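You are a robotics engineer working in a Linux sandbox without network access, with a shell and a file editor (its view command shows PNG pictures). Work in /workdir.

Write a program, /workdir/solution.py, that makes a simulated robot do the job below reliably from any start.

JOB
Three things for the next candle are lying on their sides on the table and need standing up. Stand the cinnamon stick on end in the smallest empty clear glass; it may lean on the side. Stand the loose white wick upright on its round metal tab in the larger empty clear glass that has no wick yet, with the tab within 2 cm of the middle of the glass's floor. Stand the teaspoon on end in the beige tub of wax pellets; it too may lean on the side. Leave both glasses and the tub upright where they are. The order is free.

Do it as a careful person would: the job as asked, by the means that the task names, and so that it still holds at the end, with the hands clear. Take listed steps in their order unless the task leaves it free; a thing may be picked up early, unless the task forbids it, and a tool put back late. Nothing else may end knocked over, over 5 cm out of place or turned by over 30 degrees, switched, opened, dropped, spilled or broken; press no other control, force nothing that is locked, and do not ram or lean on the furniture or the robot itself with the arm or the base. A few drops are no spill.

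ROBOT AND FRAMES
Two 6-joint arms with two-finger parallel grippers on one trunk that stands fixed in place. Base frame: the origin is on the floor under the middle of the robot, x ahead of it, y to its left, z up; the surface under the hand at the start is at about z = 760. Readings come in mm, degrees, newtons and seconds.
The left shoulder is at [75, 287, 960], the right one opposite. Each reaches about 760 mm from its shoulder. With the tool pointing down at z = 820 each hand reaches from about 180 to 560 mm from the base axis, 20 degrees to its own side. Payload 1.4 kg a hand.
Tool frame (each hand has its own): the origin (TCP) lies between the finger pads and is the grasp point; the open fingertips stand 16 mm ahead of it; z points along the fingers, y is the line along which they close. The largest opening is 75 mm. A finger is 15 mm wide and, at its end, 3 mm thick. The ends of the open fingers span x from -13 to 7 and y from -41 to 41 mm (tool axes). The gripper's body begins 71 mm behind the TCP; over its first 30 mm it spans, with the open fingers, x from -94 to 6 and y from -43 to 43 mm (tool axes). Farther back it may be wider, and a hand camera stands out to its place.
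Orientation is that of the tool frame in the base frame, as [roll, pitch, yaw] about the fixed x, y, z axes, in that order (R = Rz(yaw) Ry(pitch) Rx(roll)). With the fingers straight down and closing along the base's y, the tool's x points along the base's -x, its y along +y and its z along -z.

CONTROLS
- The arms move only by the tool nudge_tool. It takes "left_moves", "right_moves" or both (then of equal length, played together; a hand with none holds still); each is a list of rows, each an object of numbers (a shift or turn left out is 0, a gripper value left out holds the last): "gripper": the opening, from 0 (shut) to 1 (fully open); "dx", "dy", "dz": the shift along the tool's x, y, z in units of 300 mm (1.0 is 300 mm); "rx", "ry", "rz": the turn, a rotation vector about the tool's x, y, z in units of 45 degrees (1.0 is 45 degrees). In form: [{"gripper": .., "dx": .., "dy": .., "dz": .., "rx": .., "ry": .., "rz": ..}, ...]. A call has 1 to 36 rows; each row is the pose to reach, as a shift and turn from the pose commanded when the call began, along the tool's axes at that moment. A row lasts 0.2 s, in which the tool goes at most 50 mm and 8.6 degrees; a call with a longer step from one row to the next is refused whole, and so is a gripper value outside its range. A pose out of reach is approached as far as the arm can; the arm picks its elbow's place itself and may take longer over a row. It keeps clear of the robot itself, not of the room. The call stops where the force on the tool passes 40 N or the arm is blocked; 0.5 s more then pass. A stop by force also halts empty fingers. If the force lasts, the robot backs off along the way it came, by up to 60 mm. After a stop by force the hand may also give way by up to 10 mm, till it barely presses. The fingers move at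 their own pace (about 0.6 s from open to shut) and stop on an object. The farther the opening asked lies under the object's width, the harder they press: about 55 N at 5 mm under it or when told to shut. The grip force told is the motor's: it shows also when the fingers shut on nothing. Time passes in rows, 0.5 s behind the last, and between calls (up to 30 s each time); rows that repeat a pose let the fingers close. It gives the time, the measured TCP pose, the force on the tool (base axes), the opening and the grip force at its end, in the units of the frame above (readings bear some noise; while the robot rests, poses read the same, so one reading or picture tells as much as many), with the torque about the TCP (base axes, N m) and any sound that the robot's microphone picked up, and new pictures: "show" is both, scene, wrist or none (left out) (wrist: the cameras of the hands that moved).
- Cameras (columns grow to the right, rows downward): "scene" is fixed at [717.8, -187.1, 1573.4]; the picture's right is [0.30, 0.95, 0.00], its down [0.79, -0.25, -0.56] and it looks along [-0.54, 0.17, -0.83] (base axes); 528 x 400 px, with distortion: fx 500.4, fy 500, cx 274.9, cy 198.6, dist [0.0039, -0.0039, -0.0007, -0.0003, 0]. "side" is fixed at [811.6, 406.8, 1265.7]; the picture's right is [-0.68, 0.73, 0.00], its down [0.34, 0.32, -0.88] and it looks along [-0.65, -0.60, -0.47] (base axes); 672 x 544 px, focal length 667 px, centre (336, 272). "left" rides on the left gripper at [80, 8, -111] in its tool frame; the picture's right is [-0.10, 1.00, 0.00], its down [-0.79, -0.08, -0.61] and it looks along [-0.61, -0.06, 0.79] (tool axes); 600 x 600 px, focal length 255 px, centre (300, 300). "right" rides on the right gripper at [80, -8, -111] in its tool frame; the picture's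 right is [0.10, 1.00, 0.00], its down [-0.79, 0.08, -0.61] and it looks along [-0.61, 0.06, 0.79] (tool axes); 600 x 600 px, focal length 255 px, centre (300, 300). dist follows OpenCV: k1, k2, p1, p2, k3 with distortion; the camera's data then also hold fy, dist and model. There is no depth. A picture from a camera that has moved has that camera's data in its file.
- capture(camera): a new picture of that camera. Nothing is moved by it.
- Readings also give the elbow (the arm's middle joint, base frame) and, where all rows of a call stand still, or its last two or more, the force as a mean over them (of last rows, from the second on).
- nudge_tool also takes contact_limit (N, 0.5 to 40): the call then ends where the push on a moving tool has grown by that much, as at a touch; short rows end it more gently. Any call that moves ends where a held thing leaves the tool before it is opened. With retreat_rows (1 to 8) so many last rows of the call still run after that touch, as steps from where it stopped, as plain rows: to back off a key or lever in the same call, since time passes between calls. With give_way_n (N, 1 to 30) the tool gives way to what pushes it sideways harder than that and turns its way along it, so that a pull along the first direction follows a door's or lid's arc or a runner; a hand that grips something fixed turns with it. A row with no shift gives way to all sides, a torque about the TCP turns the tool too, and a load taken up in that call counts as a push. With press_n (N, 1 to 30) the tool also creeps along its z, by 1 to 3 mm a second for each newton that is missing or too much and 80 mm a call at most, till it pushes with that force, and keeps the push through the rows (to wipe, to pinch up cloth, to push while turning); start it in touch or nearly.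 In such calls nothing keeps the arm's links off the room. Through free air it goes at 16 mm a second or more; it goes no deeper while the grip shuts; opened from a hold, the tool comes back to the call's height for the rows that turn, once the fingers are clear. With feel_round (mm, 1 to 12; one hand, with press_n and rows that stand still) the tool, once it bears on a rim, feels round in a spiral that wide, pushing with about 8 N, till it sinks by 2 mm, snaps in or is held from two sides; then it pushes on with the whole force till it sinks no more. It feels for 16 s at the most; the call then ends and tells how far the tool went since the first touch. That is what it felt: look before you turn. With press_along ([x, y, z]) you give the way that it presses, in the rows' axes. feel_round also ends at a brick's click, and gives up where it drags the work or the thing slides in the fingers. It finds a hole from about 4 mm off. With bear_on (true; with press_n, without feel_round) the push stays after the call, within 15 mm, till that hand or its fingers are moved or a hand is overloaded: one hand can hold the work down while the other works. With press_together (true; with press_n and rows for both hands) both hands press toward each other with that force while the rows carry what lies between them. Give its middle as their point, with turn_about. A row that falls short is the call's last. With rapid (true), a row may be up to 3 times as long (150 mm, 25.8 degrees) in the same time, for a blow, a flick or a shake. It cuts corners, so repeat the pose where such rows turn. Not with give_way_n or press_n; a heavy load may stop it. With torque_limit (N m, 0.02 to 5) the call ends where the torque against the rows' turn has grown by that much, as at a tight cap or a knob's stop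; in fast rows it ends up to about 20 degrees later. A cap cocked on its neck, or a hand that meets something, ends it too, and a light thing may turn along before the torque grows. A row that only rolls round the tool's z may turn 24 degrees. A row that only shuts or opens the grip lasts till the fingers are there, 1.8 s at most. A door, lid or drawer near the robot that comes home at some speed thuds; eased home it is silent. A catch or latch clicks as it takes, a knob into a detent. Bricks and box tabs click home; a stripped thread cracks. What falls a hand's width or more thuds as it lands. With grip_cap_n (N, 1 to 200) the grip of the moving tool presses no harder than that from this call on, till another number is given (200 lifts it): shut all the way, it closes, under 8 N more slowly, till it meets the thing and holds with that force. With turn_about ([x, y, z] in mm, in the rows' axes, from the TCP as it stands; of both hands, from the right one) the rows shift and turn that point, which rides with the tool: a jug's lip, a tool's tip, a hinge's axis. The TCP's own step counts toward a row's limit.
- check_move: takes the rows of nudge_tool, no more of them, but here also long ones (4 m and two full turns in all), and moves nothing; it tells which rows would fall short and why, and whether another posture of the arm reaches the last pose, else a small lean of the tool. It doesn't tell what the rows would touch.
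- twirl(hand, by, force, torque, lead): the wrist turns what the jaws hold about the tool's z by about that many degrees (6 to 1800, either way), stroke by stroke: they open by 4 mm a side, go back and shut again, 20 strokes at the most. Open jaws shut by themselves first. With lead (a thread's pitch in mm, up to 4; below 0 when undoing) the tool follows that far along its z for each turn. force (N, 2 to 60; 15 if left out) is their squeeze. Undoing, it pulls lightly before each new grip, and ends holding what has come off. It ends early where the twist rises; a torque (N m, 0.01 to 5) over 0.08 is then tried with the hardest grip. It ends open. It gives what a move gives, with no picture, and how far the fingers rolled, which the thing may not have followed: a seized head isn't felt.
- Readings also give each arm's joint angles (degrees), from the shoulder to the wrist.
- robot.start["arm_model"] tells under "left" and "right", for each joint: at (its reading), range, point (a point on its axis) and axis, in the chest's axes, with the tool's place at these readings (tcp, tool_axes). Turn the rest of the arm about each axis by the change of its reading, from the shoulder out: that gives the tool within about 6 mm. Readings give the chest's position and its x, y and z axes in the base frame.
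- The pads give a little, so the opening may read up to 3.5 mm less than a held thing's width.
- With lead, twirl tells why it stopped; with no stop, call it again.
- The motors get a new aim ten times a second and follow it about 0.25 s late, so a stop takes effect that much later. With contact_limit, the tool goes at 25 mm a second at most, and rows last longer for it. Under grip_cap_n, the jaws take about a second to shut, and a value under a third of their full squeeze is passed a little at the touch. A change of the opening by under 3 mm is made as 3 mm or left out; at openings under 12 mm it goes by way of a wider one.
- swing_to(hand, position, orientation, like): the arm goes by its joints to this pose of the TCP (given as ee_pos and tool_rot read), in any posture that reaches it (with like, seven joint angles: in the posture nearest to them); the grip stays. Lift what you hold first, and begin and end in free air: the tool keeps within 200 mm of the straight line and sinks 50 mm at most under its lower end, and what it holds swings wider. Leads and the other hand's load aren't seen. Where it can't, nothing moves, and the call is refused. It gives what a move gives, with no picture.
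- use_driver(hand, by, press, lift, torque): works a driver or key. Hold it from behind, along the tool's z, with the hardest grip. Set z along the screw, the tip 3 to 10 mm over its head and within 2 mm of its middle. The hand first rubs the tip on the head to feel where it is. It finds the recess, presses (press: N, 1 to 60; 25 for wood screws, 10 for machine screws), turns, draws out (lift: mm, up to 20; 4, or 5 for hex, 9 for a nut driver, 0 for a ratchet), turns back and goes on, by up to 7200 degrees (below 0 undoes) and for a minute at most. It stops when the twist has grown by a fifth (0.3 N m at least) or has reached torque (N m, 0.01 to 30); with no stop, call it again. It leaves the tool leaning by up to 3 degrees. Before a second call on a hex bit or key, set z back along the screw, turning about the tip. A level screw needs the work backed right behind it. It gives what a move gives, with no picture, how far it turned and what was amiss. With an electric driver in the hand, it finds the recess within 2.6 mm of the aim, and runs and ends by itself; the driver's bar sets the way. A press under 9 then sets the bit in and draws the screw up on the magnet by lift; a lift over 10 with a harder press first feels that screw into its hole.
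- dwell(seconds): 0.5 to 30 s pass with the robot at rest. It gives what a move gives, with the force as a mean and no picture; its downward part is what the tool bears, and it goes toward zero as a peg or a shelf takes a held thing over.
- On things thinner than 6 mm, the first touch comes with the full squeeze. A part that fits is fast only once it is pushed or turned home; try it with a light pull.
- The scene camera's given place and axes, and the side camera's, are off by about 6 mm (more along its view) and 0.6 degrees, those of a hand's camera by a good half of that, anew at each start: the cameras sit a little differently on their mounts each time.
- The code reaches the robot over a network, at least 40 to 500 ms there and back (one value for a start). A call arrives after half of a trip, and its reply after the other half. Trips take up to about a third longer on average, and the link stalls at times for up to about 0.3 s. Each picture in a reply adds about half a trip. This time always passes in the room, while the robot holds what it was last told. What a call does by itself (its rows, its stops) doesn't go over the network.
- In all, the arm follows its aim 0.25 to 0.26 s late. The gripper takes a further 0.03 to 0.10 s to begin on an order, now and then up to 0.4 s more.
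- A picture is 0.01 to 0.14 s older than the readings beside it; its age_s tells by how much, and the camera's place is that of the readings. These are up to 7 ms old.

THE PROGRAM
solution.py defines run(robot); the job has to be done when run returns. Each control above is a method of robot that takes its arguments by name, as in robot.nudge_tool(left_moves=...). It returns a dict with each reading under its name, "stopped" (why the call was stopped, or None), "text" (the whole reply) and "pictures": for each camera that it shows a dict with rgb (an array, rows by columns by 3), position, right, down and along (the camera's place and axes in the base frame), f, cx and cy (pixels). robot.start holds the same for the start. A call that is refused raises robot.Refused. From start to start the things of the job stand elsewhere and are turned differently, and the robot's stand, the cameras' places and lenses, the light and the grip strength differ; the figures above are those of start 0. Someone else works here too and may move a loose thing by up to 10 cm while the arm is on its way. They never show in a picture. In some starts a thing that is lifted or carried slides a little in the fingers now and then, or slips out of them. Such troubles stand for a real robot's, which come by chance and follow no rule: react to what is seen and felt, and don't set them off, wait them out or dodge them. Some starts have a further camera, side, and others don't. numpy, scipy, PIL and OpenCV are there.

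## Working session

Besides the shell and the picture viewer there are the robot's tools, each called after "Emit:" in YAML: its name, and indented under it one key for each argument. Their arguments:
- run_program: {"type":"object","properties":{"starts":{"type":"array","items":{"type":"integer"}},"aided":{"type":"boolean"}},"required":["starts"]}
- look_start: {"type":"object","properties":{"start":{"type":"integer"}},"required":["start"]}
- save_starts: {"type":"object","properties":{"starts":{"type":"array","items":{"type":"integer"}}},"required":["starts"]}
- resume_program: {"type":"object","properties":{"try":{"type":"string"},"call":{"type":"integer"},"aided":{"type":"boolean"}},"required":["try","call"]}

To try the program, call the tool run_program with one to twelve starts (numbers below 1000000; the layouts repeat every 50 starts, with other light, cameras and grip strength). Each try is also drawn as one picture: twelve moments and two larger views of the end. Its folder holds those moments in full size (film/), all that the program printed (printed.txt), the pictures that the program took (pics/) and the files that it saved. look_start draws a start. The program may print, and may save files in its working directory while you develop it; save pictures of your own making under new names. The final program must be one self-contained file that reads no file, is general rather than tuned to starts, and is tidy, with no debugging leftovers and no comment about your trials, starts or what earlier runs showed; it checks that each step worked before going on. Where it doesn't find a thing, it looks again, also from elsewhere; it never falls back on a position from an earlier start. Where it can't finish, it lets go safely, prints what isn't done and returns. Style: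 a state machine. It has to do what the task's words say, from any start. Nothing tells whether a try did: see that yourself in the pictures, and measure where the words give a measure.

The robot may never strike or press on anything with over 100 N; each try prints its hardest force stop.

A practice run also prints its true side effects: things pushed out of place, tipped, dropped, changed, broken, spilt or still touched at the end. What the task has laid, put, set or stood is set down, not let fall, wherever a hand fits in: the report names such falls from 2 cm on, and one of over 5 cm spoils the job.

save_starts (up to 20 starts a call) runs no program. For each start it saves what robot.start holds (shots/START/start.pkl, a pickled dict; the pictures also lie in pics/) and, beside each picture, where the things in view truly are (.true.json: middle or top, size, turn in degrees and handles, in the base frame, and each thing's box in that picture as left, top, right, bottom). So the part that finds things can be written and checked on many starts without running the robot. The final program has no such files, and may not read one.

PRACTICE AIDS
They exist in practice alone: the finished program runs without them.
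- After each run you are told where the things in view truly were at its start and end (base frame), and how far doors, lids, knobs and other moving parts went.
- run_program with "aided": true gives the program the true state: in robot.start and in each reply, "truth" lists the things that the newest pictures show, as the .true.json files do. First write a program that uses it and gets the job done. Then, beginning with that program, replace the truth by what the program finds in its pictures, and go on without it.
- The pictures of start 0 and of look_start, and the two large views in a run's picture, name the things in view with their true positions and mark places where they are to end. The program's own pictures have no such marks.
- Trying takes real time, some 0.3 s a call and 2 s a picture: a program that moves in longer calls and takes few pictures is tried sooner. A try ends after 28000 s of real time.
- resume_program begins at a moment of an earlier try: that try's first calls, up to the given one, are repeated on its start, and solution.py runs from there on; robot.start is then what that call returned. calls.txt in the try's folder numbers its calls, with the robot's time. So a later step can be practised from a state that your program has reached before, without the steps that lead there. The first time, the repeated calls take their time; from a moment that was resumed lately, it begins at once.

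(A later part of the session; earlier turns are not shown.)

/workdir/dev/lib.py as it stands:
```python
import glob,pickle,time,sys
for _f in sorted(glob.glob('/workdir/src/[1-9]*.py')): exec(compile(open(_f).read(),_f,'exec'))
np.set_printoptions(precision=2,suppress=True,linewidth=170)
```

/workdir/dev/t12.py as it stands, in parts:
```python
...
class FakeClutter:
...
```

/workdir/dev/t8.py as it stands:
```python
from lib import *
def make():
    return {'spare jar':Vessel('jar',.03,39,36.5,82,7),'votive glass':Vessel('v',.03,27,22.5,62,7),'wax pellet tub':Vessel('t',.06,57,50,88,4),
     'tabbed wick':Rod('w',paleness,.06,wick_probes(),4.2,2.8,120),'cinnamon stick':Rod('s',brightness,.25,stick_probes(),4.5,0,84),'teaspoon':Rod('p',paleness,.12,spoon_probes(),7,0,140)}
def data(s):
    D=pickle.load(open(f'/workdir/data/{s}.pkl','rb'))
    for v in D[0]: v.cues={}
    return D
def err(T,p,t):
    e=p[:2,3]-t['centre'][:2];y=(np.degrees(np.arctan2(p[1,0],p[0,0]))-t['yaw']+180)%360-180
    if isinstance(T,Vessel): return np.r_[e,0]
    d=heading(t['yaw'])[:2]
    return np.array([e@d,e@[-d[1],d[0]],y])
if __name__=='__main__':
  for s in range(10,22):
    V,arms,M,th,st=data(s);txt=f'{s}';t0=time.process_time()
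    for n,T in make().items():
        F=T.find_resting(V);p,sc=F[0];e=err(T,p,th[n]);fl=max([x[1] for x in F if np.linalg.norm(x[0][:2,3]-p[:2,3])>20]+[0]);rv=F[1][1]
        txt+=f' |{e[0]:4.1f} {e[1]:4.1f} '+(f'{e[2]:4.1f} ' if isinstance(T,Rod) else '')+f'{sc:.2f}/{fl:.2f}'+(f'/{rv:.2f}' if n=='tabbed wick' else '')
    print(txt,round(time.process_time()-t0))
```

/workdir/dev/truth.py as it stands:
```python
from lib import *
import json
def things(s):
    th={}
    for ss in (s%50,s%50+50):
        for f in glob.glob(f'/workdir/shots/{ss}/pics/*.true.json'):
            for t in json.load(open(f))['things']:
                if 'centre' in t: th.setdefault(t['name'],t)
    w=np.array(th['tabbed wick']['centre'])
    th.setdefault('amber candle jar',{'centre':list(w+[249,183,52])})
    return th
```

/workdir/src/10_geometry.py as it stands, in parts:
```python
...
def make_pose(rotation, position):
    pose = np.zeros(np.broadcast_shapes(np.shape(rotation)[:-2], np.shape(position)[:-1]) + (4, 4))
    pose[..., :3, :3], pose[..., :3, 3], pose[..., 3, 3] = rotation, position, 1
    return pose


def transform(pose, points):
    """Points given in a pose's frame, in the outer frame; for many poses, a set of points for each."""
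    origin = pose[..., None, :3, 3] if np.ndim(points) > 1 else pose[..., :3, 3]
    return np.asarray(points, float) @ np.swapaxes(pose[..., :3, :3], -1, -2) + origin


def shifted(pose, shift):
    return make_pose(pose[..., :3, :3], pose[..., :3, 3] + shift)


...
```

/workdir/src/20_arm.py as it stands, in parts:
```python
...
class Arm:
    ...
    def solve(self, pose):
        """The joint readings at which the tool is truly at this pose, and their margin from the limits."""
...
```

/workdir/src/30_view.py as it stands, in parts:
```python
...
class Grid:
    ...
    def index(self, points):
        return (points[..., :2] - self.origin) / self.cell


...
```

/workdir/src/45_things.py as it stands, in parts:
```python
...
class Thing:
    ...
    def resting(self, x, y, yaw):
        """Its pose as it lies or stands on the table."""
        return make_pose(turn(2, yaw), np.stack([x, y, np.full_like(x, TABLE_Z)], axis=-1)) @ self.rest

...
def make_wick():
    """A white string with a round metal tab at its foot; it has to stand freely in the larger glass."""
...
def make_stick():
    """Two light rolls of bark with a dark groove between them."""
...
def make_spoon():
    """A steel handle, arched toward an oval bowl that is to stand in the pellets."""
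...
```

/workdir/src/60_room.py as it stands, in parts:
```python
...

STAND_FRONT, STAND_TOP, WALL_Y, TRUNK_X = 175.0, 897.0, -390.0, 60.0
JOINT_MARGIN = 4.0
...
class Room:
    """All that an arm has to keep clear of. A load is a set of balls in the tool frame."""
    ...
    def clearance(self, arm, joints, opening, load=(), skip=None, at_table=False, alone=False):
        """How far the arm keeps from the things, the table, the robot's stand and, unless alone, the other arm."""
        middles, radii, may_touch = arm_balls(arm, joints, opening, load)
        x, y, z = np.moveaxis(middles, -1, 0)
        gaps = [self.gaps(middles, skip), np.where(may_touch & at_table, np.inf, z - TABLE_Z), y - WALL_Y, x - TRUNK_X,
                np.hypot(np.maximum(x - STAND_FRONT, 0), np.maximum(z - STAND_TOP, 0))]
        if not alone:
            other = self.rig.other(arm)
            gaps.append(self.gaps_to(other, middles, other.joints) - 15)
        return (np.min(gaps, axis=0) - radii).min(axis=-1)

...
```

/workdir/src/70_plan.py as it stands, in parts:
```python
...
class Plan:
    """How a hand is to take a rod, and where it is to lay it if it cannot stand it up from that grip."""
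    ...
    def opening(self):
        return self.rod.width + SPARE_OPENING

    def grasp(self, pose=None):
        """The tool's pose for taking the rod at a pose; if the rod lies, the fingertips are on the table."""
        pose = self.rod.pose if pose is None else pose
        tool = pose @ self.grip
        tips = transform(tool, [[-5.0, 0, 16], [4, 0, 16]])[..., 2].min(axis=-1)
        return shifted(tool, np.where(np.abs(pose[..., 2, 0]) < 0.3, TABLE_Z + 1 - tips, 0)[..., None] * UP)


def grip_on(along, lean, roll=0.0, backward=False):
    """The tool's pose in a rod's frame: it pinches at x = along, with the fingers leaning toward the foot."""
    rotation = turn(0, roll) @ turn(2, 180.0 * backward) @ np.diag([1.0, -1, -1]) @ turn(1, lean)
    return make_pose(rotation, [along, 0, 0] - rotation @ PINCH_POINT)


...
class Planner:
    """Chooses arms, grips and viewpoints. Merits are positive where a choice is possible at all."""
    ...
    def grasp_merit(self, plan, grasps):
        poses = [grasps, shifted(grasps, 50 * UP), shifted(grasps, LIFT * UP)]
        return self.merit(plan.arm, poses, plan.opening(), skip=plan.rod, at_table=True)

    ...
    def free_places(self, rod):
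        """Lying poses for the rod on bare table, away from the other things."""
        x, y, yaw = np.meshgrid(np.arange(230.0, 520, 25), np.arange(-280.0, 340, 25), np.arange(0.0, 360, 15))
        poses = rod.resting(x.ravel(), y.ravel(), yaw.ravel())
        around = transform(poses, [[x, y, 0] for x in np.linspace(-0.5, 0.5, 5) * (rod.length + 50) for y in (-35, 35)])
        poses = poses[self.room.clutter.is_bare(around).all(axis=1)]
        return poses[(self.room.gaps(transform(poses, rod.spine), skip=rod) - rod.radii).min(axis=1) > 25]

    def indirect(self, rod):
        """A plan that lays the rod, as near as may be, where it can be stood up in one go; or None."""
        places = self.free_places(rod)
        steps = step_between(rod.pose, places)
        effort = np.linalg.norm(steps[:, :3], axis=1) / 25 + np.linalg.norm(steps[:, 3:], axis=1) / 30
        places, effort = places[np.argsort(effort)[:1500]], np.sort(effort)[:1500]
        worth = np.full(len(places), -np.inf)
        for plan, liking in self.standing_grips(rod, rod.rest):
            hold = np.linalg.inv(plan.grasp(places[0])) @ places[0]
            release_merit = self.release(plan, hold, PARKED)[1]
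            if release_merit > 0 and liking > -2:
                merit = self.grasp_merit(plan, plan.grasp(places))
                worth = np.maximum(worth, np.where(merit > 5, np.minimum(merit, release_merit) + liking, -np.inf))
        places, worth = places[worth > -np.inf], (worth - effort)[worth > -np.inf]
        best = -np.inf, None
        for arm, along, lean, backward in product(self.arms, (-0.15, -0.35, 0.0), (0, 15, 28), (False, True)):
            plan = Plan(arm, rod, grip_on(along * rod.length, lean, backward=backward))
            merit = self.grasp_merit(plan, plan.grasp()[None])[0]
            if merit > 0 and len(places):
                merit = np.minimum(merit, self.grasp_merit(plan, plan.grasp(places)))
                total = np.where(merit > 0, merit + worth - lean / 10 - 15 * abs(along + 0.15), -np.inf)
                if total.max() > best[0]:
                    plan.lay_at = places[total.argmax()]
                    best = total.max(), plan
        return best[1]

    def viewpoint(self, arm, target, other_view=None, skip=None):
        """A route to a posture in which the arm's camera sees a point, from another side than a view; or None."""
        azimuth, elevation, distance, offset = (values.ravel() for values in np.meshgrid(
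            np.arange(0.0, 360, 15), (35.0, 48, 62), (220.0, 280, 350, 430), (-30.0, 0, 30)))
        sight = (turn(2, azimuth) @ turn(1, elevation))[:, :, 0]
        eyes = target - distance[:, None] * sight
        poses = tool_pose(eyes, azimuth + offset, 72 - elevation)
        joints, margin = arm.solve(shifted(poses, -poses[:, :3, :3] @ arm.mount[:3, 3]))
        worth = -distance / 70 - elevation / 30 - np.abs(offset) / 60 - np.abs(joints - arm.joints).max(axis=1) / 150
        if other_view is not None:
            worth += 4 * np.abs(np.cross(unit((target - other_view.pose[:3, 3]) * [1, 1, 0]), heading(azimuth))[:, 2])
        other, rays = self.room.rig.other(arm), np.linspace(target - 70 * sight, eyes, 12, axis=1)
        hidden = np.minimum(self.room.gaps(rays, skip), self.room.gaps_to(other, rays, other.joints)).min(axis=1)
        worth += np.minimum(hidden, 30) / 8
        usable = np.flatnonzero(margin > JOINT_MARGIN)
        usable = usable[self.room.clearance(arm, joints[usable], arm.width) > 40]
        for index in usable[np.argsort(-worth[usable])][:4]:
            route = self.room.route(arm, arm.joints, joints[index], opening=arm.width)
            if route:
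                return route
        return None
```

```bash
cd /workdir; cat > dev/t13.py <<'E'
import sys;sys.argv=[0,0,0]
from t12 import *
for s in (0,4,33,36,37,43):
    th=things(s);rig=Rig(r)
    rods=[make_spoon(),make_stick(),make_wick()]
    for rod,n,v in zip(rods,('teaspoon','cinnamon stick','tabbed wick'),('wax pellet tub','votive glass','spare jar')):
        rod.pose=rod.resting(*th[n]['centre'][:2],th[n]['yaw']);rod.vessel.pose=rod.vessel.resting(*th[v]['centre'][:2],0)
    room=Room(rig,rods+[x.vessel for x in rods]);room.clutter=FakeClutter(np.array(th['tabbed wick']['centre']));P=Planner(room);rod=rods[0]
    print(s,th['teaspoon']['centre'],th['teaspoon']['yaw'],th['wax pellet tub']['centre'],len(P.free_places(rod)))
    for arm,along,lean,bw in product(rig.arms[:1],(-.15,),(0,15,28),(False,True)):
        p=Plan(arm,rod,grip_on(along*140,lean,backward=bw));g=p.grasp();j,m=arm.solve(np.array([g,shifted(g,110*UP)]))
        print('  ',lean,bw,j[0].round(),m.round(),room.clearance(arm,j,29,skip=rod,at_table=True,alone=True).round())
E
python3 dev/t13.py
```

```text
0 [270.0, 124.0, 767.0] 25.0 [430.0, 110.0, 804.0] 1652
   0 False [-53.  16.  48.  25.   0. 102.] [16. 16.] [  0. -38.]
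   0 True [-36.  21.  41.  28.  -0. -61.] [44. 34.] [-19. -11.]
   15 False [-63.  19.  50.  20.  15.  92.] [26. 26.] [-25. -40.]
   15 True [-29.  30.  32.  37. -12. -53.] [51. 27.] [ 0. 27.]
   28 False [-71.  25.  50.  18.  28.  83.] [29. 29.] [-44. -37.]
   28 True [-24.  39.  23.  47. -21. -46.] [41. 20.] [ 0. 46.]
4 [322.0, 257.0, 767.0] 95.0 [430.0, 160.0, 804.0] 1976
   0 False [-21.  22.  40.  28.   0.  64.] [45. 34.] [ 0. -1.]
   0 True [  -5.   17.   46.   26.   -0. -100.] [18. 18.] [ 35. -23.]
   15 False [-29.  30.  32.  37.  13.  55.] [51. 28.] [ 0. 29.]
   15 True [  5.  20.  48.  21. -15. -90.] [28. 28.] [ 48. -19.]
   28 False [-34.  39.  23.  46.  22.  48.] [42. 21.] [ 0. 44.]
   28 True [ 12.  26.  47.  20. -28. -82.] [36. 36.] [24. -1.]
33 [309.0, 267.0, 767.0] 140.0 [478.0, 233.0, 804.0] 1056
   0 False [-14.  25.  35.  30.   0.  26.] [50. 33.] [ 0. 17.]
   0 True [  -5.   13.   53.   24.   -0. -145.] [-27. -27.] [ 29. -49.]
   15 False [-17.  37.  19.  47.   6.  22.] [41. 19.] [ 0. 63.]
   15 True [   2.    9.   65.    4.  -10. -138.] [-20. -20.] [ 13. -94.]
   28 False [-19.  49.   5.  63.  10.  19.] [25.  7.] [ 0. 44.]
   28 True [  10.   14.   74.  -17.  -21. -133.] [-15. -15.] [   8. -116.]
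36 [272.0, 234.0, 767.0] 158.0 [430.0, 160.0, 804.0] 1169
   0 False [-18.  21.  40.  28.   0.   4.] [45. 34.] [ 5. -3.]
   0 True [ -17.    7.   60.   22.   -0. -175.] [-57. -57.] [  1. -82.]
   15 False [-19.  34.  24.  46.   1.   3.] [42. 19.] [ 0. 58.]
   15 True [ -15.    1.   76.   -2.   -2. -174.] [-56. -56.] [ -26. -145.]
   28 False [-19.  47.   9.  62.   1.   3.] [26.  7.] [-8. 45.]
   28 True [ -14.   10.   88.  -36.   -4. -173.] [-55. -55.] [ -42. -195.]
37 [257.0, 247.0, 767.0] -91.0 [480.0, 210.0, 804.0] 666
   0 False [  3.   7.  61.  22.  -0. -86.] [24. 32.] [  0. -88.]
   0 True [-20.   9.  58.  22.   0.  71.] [27. 33.] [  6. -74.]
   15 False [ 15.  13.  59.  22. -15. -73.] [26. 34.] [ 28. -65.]
   15 True [-31.  18.  53.  27.  13.  59.] [32. 31.] [ 33. -39.]
   28 False [ 24.  23.  55.  25. -25. -62.] [30. 32.] [ 24. -29.]
   28 True [-38.  28.  46.  34.  22.  50.] [39. 27.] [24. -5.]
43 [397.0, 279.0, 767.0] 160.0 [480.0, 160.0, 804.0] 1081
   0 False [-6. 40.  8. 41.  0. 14.] [47. 26.] [ 0. 59.]
   0 True [  -3.   27.   31.   31.   -0. -163.] [-45. -45.] [33. 31.]
   15 False [ -8.  54. -14.  64.   3.  12.] [24.  5.] [ 0. 52.]
   15 True [   0.   21.   48.    6.   -5. -160.] [-42. -42.] [ 48. -18.]
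   28 False [ -8.  70. -39.  86.   5.  10.] [  2. -17.] [-9. 32.]
   28 True [   3.   22.   60.  -19.  -11. -159.] [-41. -41.] [ 24. -47.]
```

```bash
cd /workdir; python3 - <<'E'
s=open('/workdir/src/60_room.py').read()
s=s.replace("STAND_FRONT, STAND_TOP, WALL_Y, TRUNK_X = 175.0, 897.0, -390.0, 60.0","STAND_FRONT, STAND_TOP, WALL_Y, TRUNK_X = 175.0, 897.0, -390.0, 90.0")
s=s.replace(" y - WALL_Y, x - TRUNK_X,\n"," y - WALL_Y,\n").replace("        return (np.min(gaps, axis=0) - radii).min(axis=-1)","        return np.minimum((np.min(gaps, axis=0) - radii).min(axis=-1), x[..., :-6].min(axis=-1) - TRUNK_X)")
open('/workdir/src/60_room.py','w').write(s)
s=open('/workdir/src/70_plan.py').read()
s=s.replace("(-0.15, -0.35, 0.0), (0, 15, 28), (False, True))","(-0.15, -0.35, 0.05), (0, 15, -15, -28), (False, True))").replace("- lean / 10 -","- abs(lean) / 10 -")
open('/workdir/src/70_plan.py','w').write(s)
E
python3 dev/t12.py 0 25 > /tmp/a.txt 2>&1 & python3 dev/t12.py 25 50 > /tmp/b.txt 2>&1; wait; cat /tmp/a.txt /tmp/b.txt | sed 's/  */ /g; s/lam//g' | paste - -
```

```text
 0 | NONE | l( -25, -20, 15) r 3.2 20 | r 8.2 10 9s	 1 | l( 9, 9, -33) l 13.9 20 | l 3.2 20 | l( -5, 10, 45) r 13.7 20 8s
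 2 | l( -2, 8, -41) l 14.1 20 | l -1.2 15 | l -1.4 30 3s	 3 | l( 27, 49, -58) l 14.1 20 | r 0.5 25 | r( -5, 10, 30) r 13.7 20 9s
 4 | l( -17, -12, -5) l 13.6 20 | l( -25, 30, 0) l 3.2 20 | r( -30, -15, -30) l 13.7 20 21s	 5 | l 12.8 15 | l 3.2 20 | l -1.4 30 0s
 6 | NONE | l( -7, 7, 70) l 3.2 20 | l( -30, -15, -30) l 13.7 20 11s	 7 | l 14.1 20 | l 3.2 20 | r( -30, -15, -45) l 13.7 20 3s
 8 | l( -10, -1, -46) l 14.1 20 | l( -9, -11, 41) l 3.2 20 | r 3.7 10 8s	 9 | l( 25, 20, -92) l 14.1 20 | l( -9, 11, -18) l 3.2 20 | l( -5, 10, 45) r 13.3 20 14s
10 | l 14.0 20 | l 3.2 20 | l( -5, 10, 45) r 13.3 20 7s	11 | l 11.2 10 | l 3.2 20 | l( -30, -15, -30) l 13.7 20 7s
12 | l( 0, 10, -22) l 14.1 20 | l( 0, 55, -15) l 3.2 20 | r 3.3 15 10s	13 | l 14.1 20 | l -0.9 30 | l( -30, -15, -30) l 13.7 20 6s
14 | l 14.1 20 | l -0.9 30 | l( -30, -15, -30) l 13.7 20 7s	15 | l 14.1 20 | l 3.2 20 | l 2.7 20 1s
16 | l 5.0 10 | l -0.9 30 | l( -5, 10, 45) r 13.3 20 6s	18 | l( 4, -3, -24) l 14.1 20 | r 3.2 20 | l( -5, 10, 45) r 13.3 20 11s
19 | l 4.0 10 | l 3.2 20 | l -1.4 30 1s	20 | l 13.9 20 | l 3.2 20 | l 2.7 20 1s
21 | l 14.1 20 | l 3.2 20 | r( -5, -15, 30) r 13.7 20 7s	22 | l( 11, -4, -51) l 14.1 20 | l( 29, 16, -35) r 3.2 20 | r( -30, -15, -30) l 13.7 20 14s
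23 | l( 17, 8, 25) l 14.1 20 | r -1.2 15 | l( -30, -15, -30) l 13.7 20 12s	24 | l 3.4 10 | l( -10, 21, -10) r 3.2 20 | l 2.7 20 5s
25 | l 14.1 20 | r 3.2 20 | l 2.7 20 1s	27 | l 14.0 20 | l 3.2 20 | l 2.7 20 1s
28 | r( 54, -20, -56) r 12.2 20 | l( -25, -20, 15) r 3.2 20 | r 5.3 10 10s	29 | r 7.8 20 | r( -9, -10, -10) l 3.2 20 | l( -30, -15, -30) l 13.7 20 14s
30 | l 9.4 10 | l( 3, 4, 15) l 3.2 20 | r( -30, -15, -30) l 13.7 20 14s	31 | l( -6, 24, -65) l 13.9 20 | l( -4, 17, -39) l 3.2 20 | l 2.7 20 6s
32 | l( -22, 12, -16) l 14.1 20 | r 3.2 20 | r( -55, 35, -15) l 13.7 20 6s	33 | l( -4, 3, -35) l 14.1 20 | l( 10, 23, -16) l 3.0 20 | l -1.4 30 12s
34 | l( 3, 8, -33) l 14.1 20 | l( -18, 58, -12) l 3.2 20 | l( -30, -15, -30) l 13.7 20 19s	35 | l( -9, -2, 31) l 14.1 20 | l 3.2 20 | l( -5, 10, 45) r 13.7 20 8s
36 | l( 8, -14, -53) l 13.8 20 | l -1.2 15 | r( -30, -15, -30) l 13.7 20 8s	37 | l 14.1 20 | l -1.2 15 | l -1.4 30 0s
38 | l 13.8 20 | r 1.8 20 | l( -5, -15, -30) l 13.7 20 7s	39 | l 14.1 20 | l( 11, -5, -8) l 3.2 20 | l -1.4 30 7s
40 | l 5.9 10 | r -1.2 15 | l( -30, -15, -30) l 13.7 20 7s	42 | l 5.6 30 | l( -25, 5, 15) r 3.2 20 | r 3.1 10 7s
43 | l( 8, -9, 95) l 14.1 20 | l( -2, 2, -52) r 3.2 20 | l( -30, -15, -30) l 13.7 20 14s	44 | r 6.3 20 | l 3.2 20 | l( -5, 10, 45) r 13.7 20 6s
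45 | l( 1, -1, -44) l 14.1 20 | r 2.1 20 | l( -30, -15, -30) l 13.7 20 10s	46 | l( 6, 16, -21) l 13.9 20 | l( 10, 45, -37) r 3.2 20 | r( -30, -15, -30) l 13.7 20 16s
47 | l( 8, 9, -29) l 14.1 20 | l 3.2 20 | l -1.9 30 3s	48 | l 14.1 20 | r 3.2 20 | r 1.7 10 0s
49 | l 9.8 20 | l 3.2 20 | l -1.4 30 1s	
```

```bash
cd /workdir; python3 - <<'E'
s=open('/workdir/src/70_plan.py').read()
a=s.index("        best = -np.inf, None\n");b=s.index("    def viewpoint(")
s=s[:a]+'''        order = np.argsort(-worth)[:400]
        places, worth = places[order], worth[order]
        along, lean, roll, backward = (values.ravel() for values in np.meshgrid(
            (-0.35, -0.25, -0.15, -0.05, 0.05), np.arange(-30.0, 30, 6), (-18.0, 0, 18), (0, 1)))
        grips, liking = grip_on(along * rod.length, lean, roll, backward), -15 * abs(along + 0.15) - abs(lean) / 10 - abs(roll) / 4
        best = -np.inf, None
        for arm in self.arms:
            merits = self.grasp_merit(Plan(arm, rod, grips), Plan(arm, rod, grips).grasp())
            possible = np.flatnonzero(merits > 0)
            for k in possible[np.argsort(-(merits + liking)[possible])][::1 + len(possible) // 12]:
                plan = Plan(arm, rod, grips[k])
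                merit = np.minimum(merits[k], self.grasp_merit(plan, plan.grasp(places)))
                total = np.where(merit > 0, merit + worth + liking[k], -np.inf)
                if total.max(initial=-np.inf) > best[0]:
                    plan.lay_at = places[total.argmax()]
                    best = total.max(), plan
        return best[1]

'''+s[b:]
s=s.replace('''def grip_on(along, lean, roll=0.0, backward=False):''','''def grip_on(along, lean, roll=0.0, backward=0):''')
s=s.replace("make_pose(rotation, [along, 0, 0] - rotation @ PINCH_POINT)","make_pose(rotation, np.multiply.outer(along, [1, 0, 0]) - rotation @ PINCH_POINT)")
s=s.replace("return shifted(tool, np.where(np.abs(pose[..., 2, 0]) < 0.3, TABLE_Z + 1 - tips, 0)[..., None] * UP)","return shifted(tool, ((np.abs(pose[..., 2, 0]) < 0.3) * (TABLE_Z + 1 - tips))[..., None] * UP)")
s=s.replace("tips = transform(tool, [[-5.0, 0, 16], [4, 0, 16]])[..., 2].min(axis=-1)","corners = [(x, y, 16) for x in (-5, 4) for y in (-self.opening() / 2, self.opening() / 2)]\n        tips = transform(tool, corners)[..., 2].min(axis=-1)")
open('/workdir/src/70_plan.py','w').write(s)
E
python3 dev/t12.py 0 5 > /tmp/a.txt 2>&1 & python3 dev/t12.py 5 10 > /tmp/b.txt 2>&1; wait; cat /tmp/a.txt /tmp/b.txt | sed 's/  */ /g; s/lam//g'; python3 -c "
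import sys;sys.path.insert(0,'dev')
from truth import *
th=things(6)
for n in ('teaspoon','wax pellet tub','cinnamon stick','tabbed wick'): print(th[n]['centre'],th[n]['yaw'])"
```

```text
 0 | l( 10, 46, 65) l 13.7 20 | l( -25, -20, 15) r 3.2 20 | r 8.2 10 12s
 1 | l( 9, 9, -33) l 13.9 20 | l 3.2 20 | l( -5, 10, 45) r 13.7 20 9s
 2 | l( -2, 8, -41) l 14.1 20 | l -1.2 15 | l -1.4 30 4s
 3 | l( 27, 49, -58) l 14.1 20 | r 0.5 25 | r( -5, 10, 30) r 13.7 20 10s
 4 | l( -17, -12, -5) l 13.6 20 | l( -25, 30, 0) l 3.2 20 | r( -30, -15, -30) l 13.7 20 19s
 5 | l 12.8 15 | l 3.2 20 | l -1.4 30 1s
 6 | l( 7, 3, 87) l 14.1 20 | r( 93, -93, -50) r 3.2 20 | l( -30, -15, -30) l 13.7 20 14s
 7 | l 14.1 20 | l 3.2 20 | r( -30, -15, -45) l 13.7 20 3s
 8 | l( -10, -1, -46) l 14.1 20 | l( -9, -11, 41) l 3.2 20 | r 3.7 10 11s
 9 | l( 25, 20, -92) l 14.1 20 | l( -9, 11, -18) l 3.2 20 | l( -5, 10, 45) r 13.3 20 16s
[248.0, 217.0, 767.0] 168.0
[430.0, 210.0, 804.0] -90.0
[287.0, 113.0, 765.0] -175.0
[310.0, 10.0, 765.0] -90.0
```

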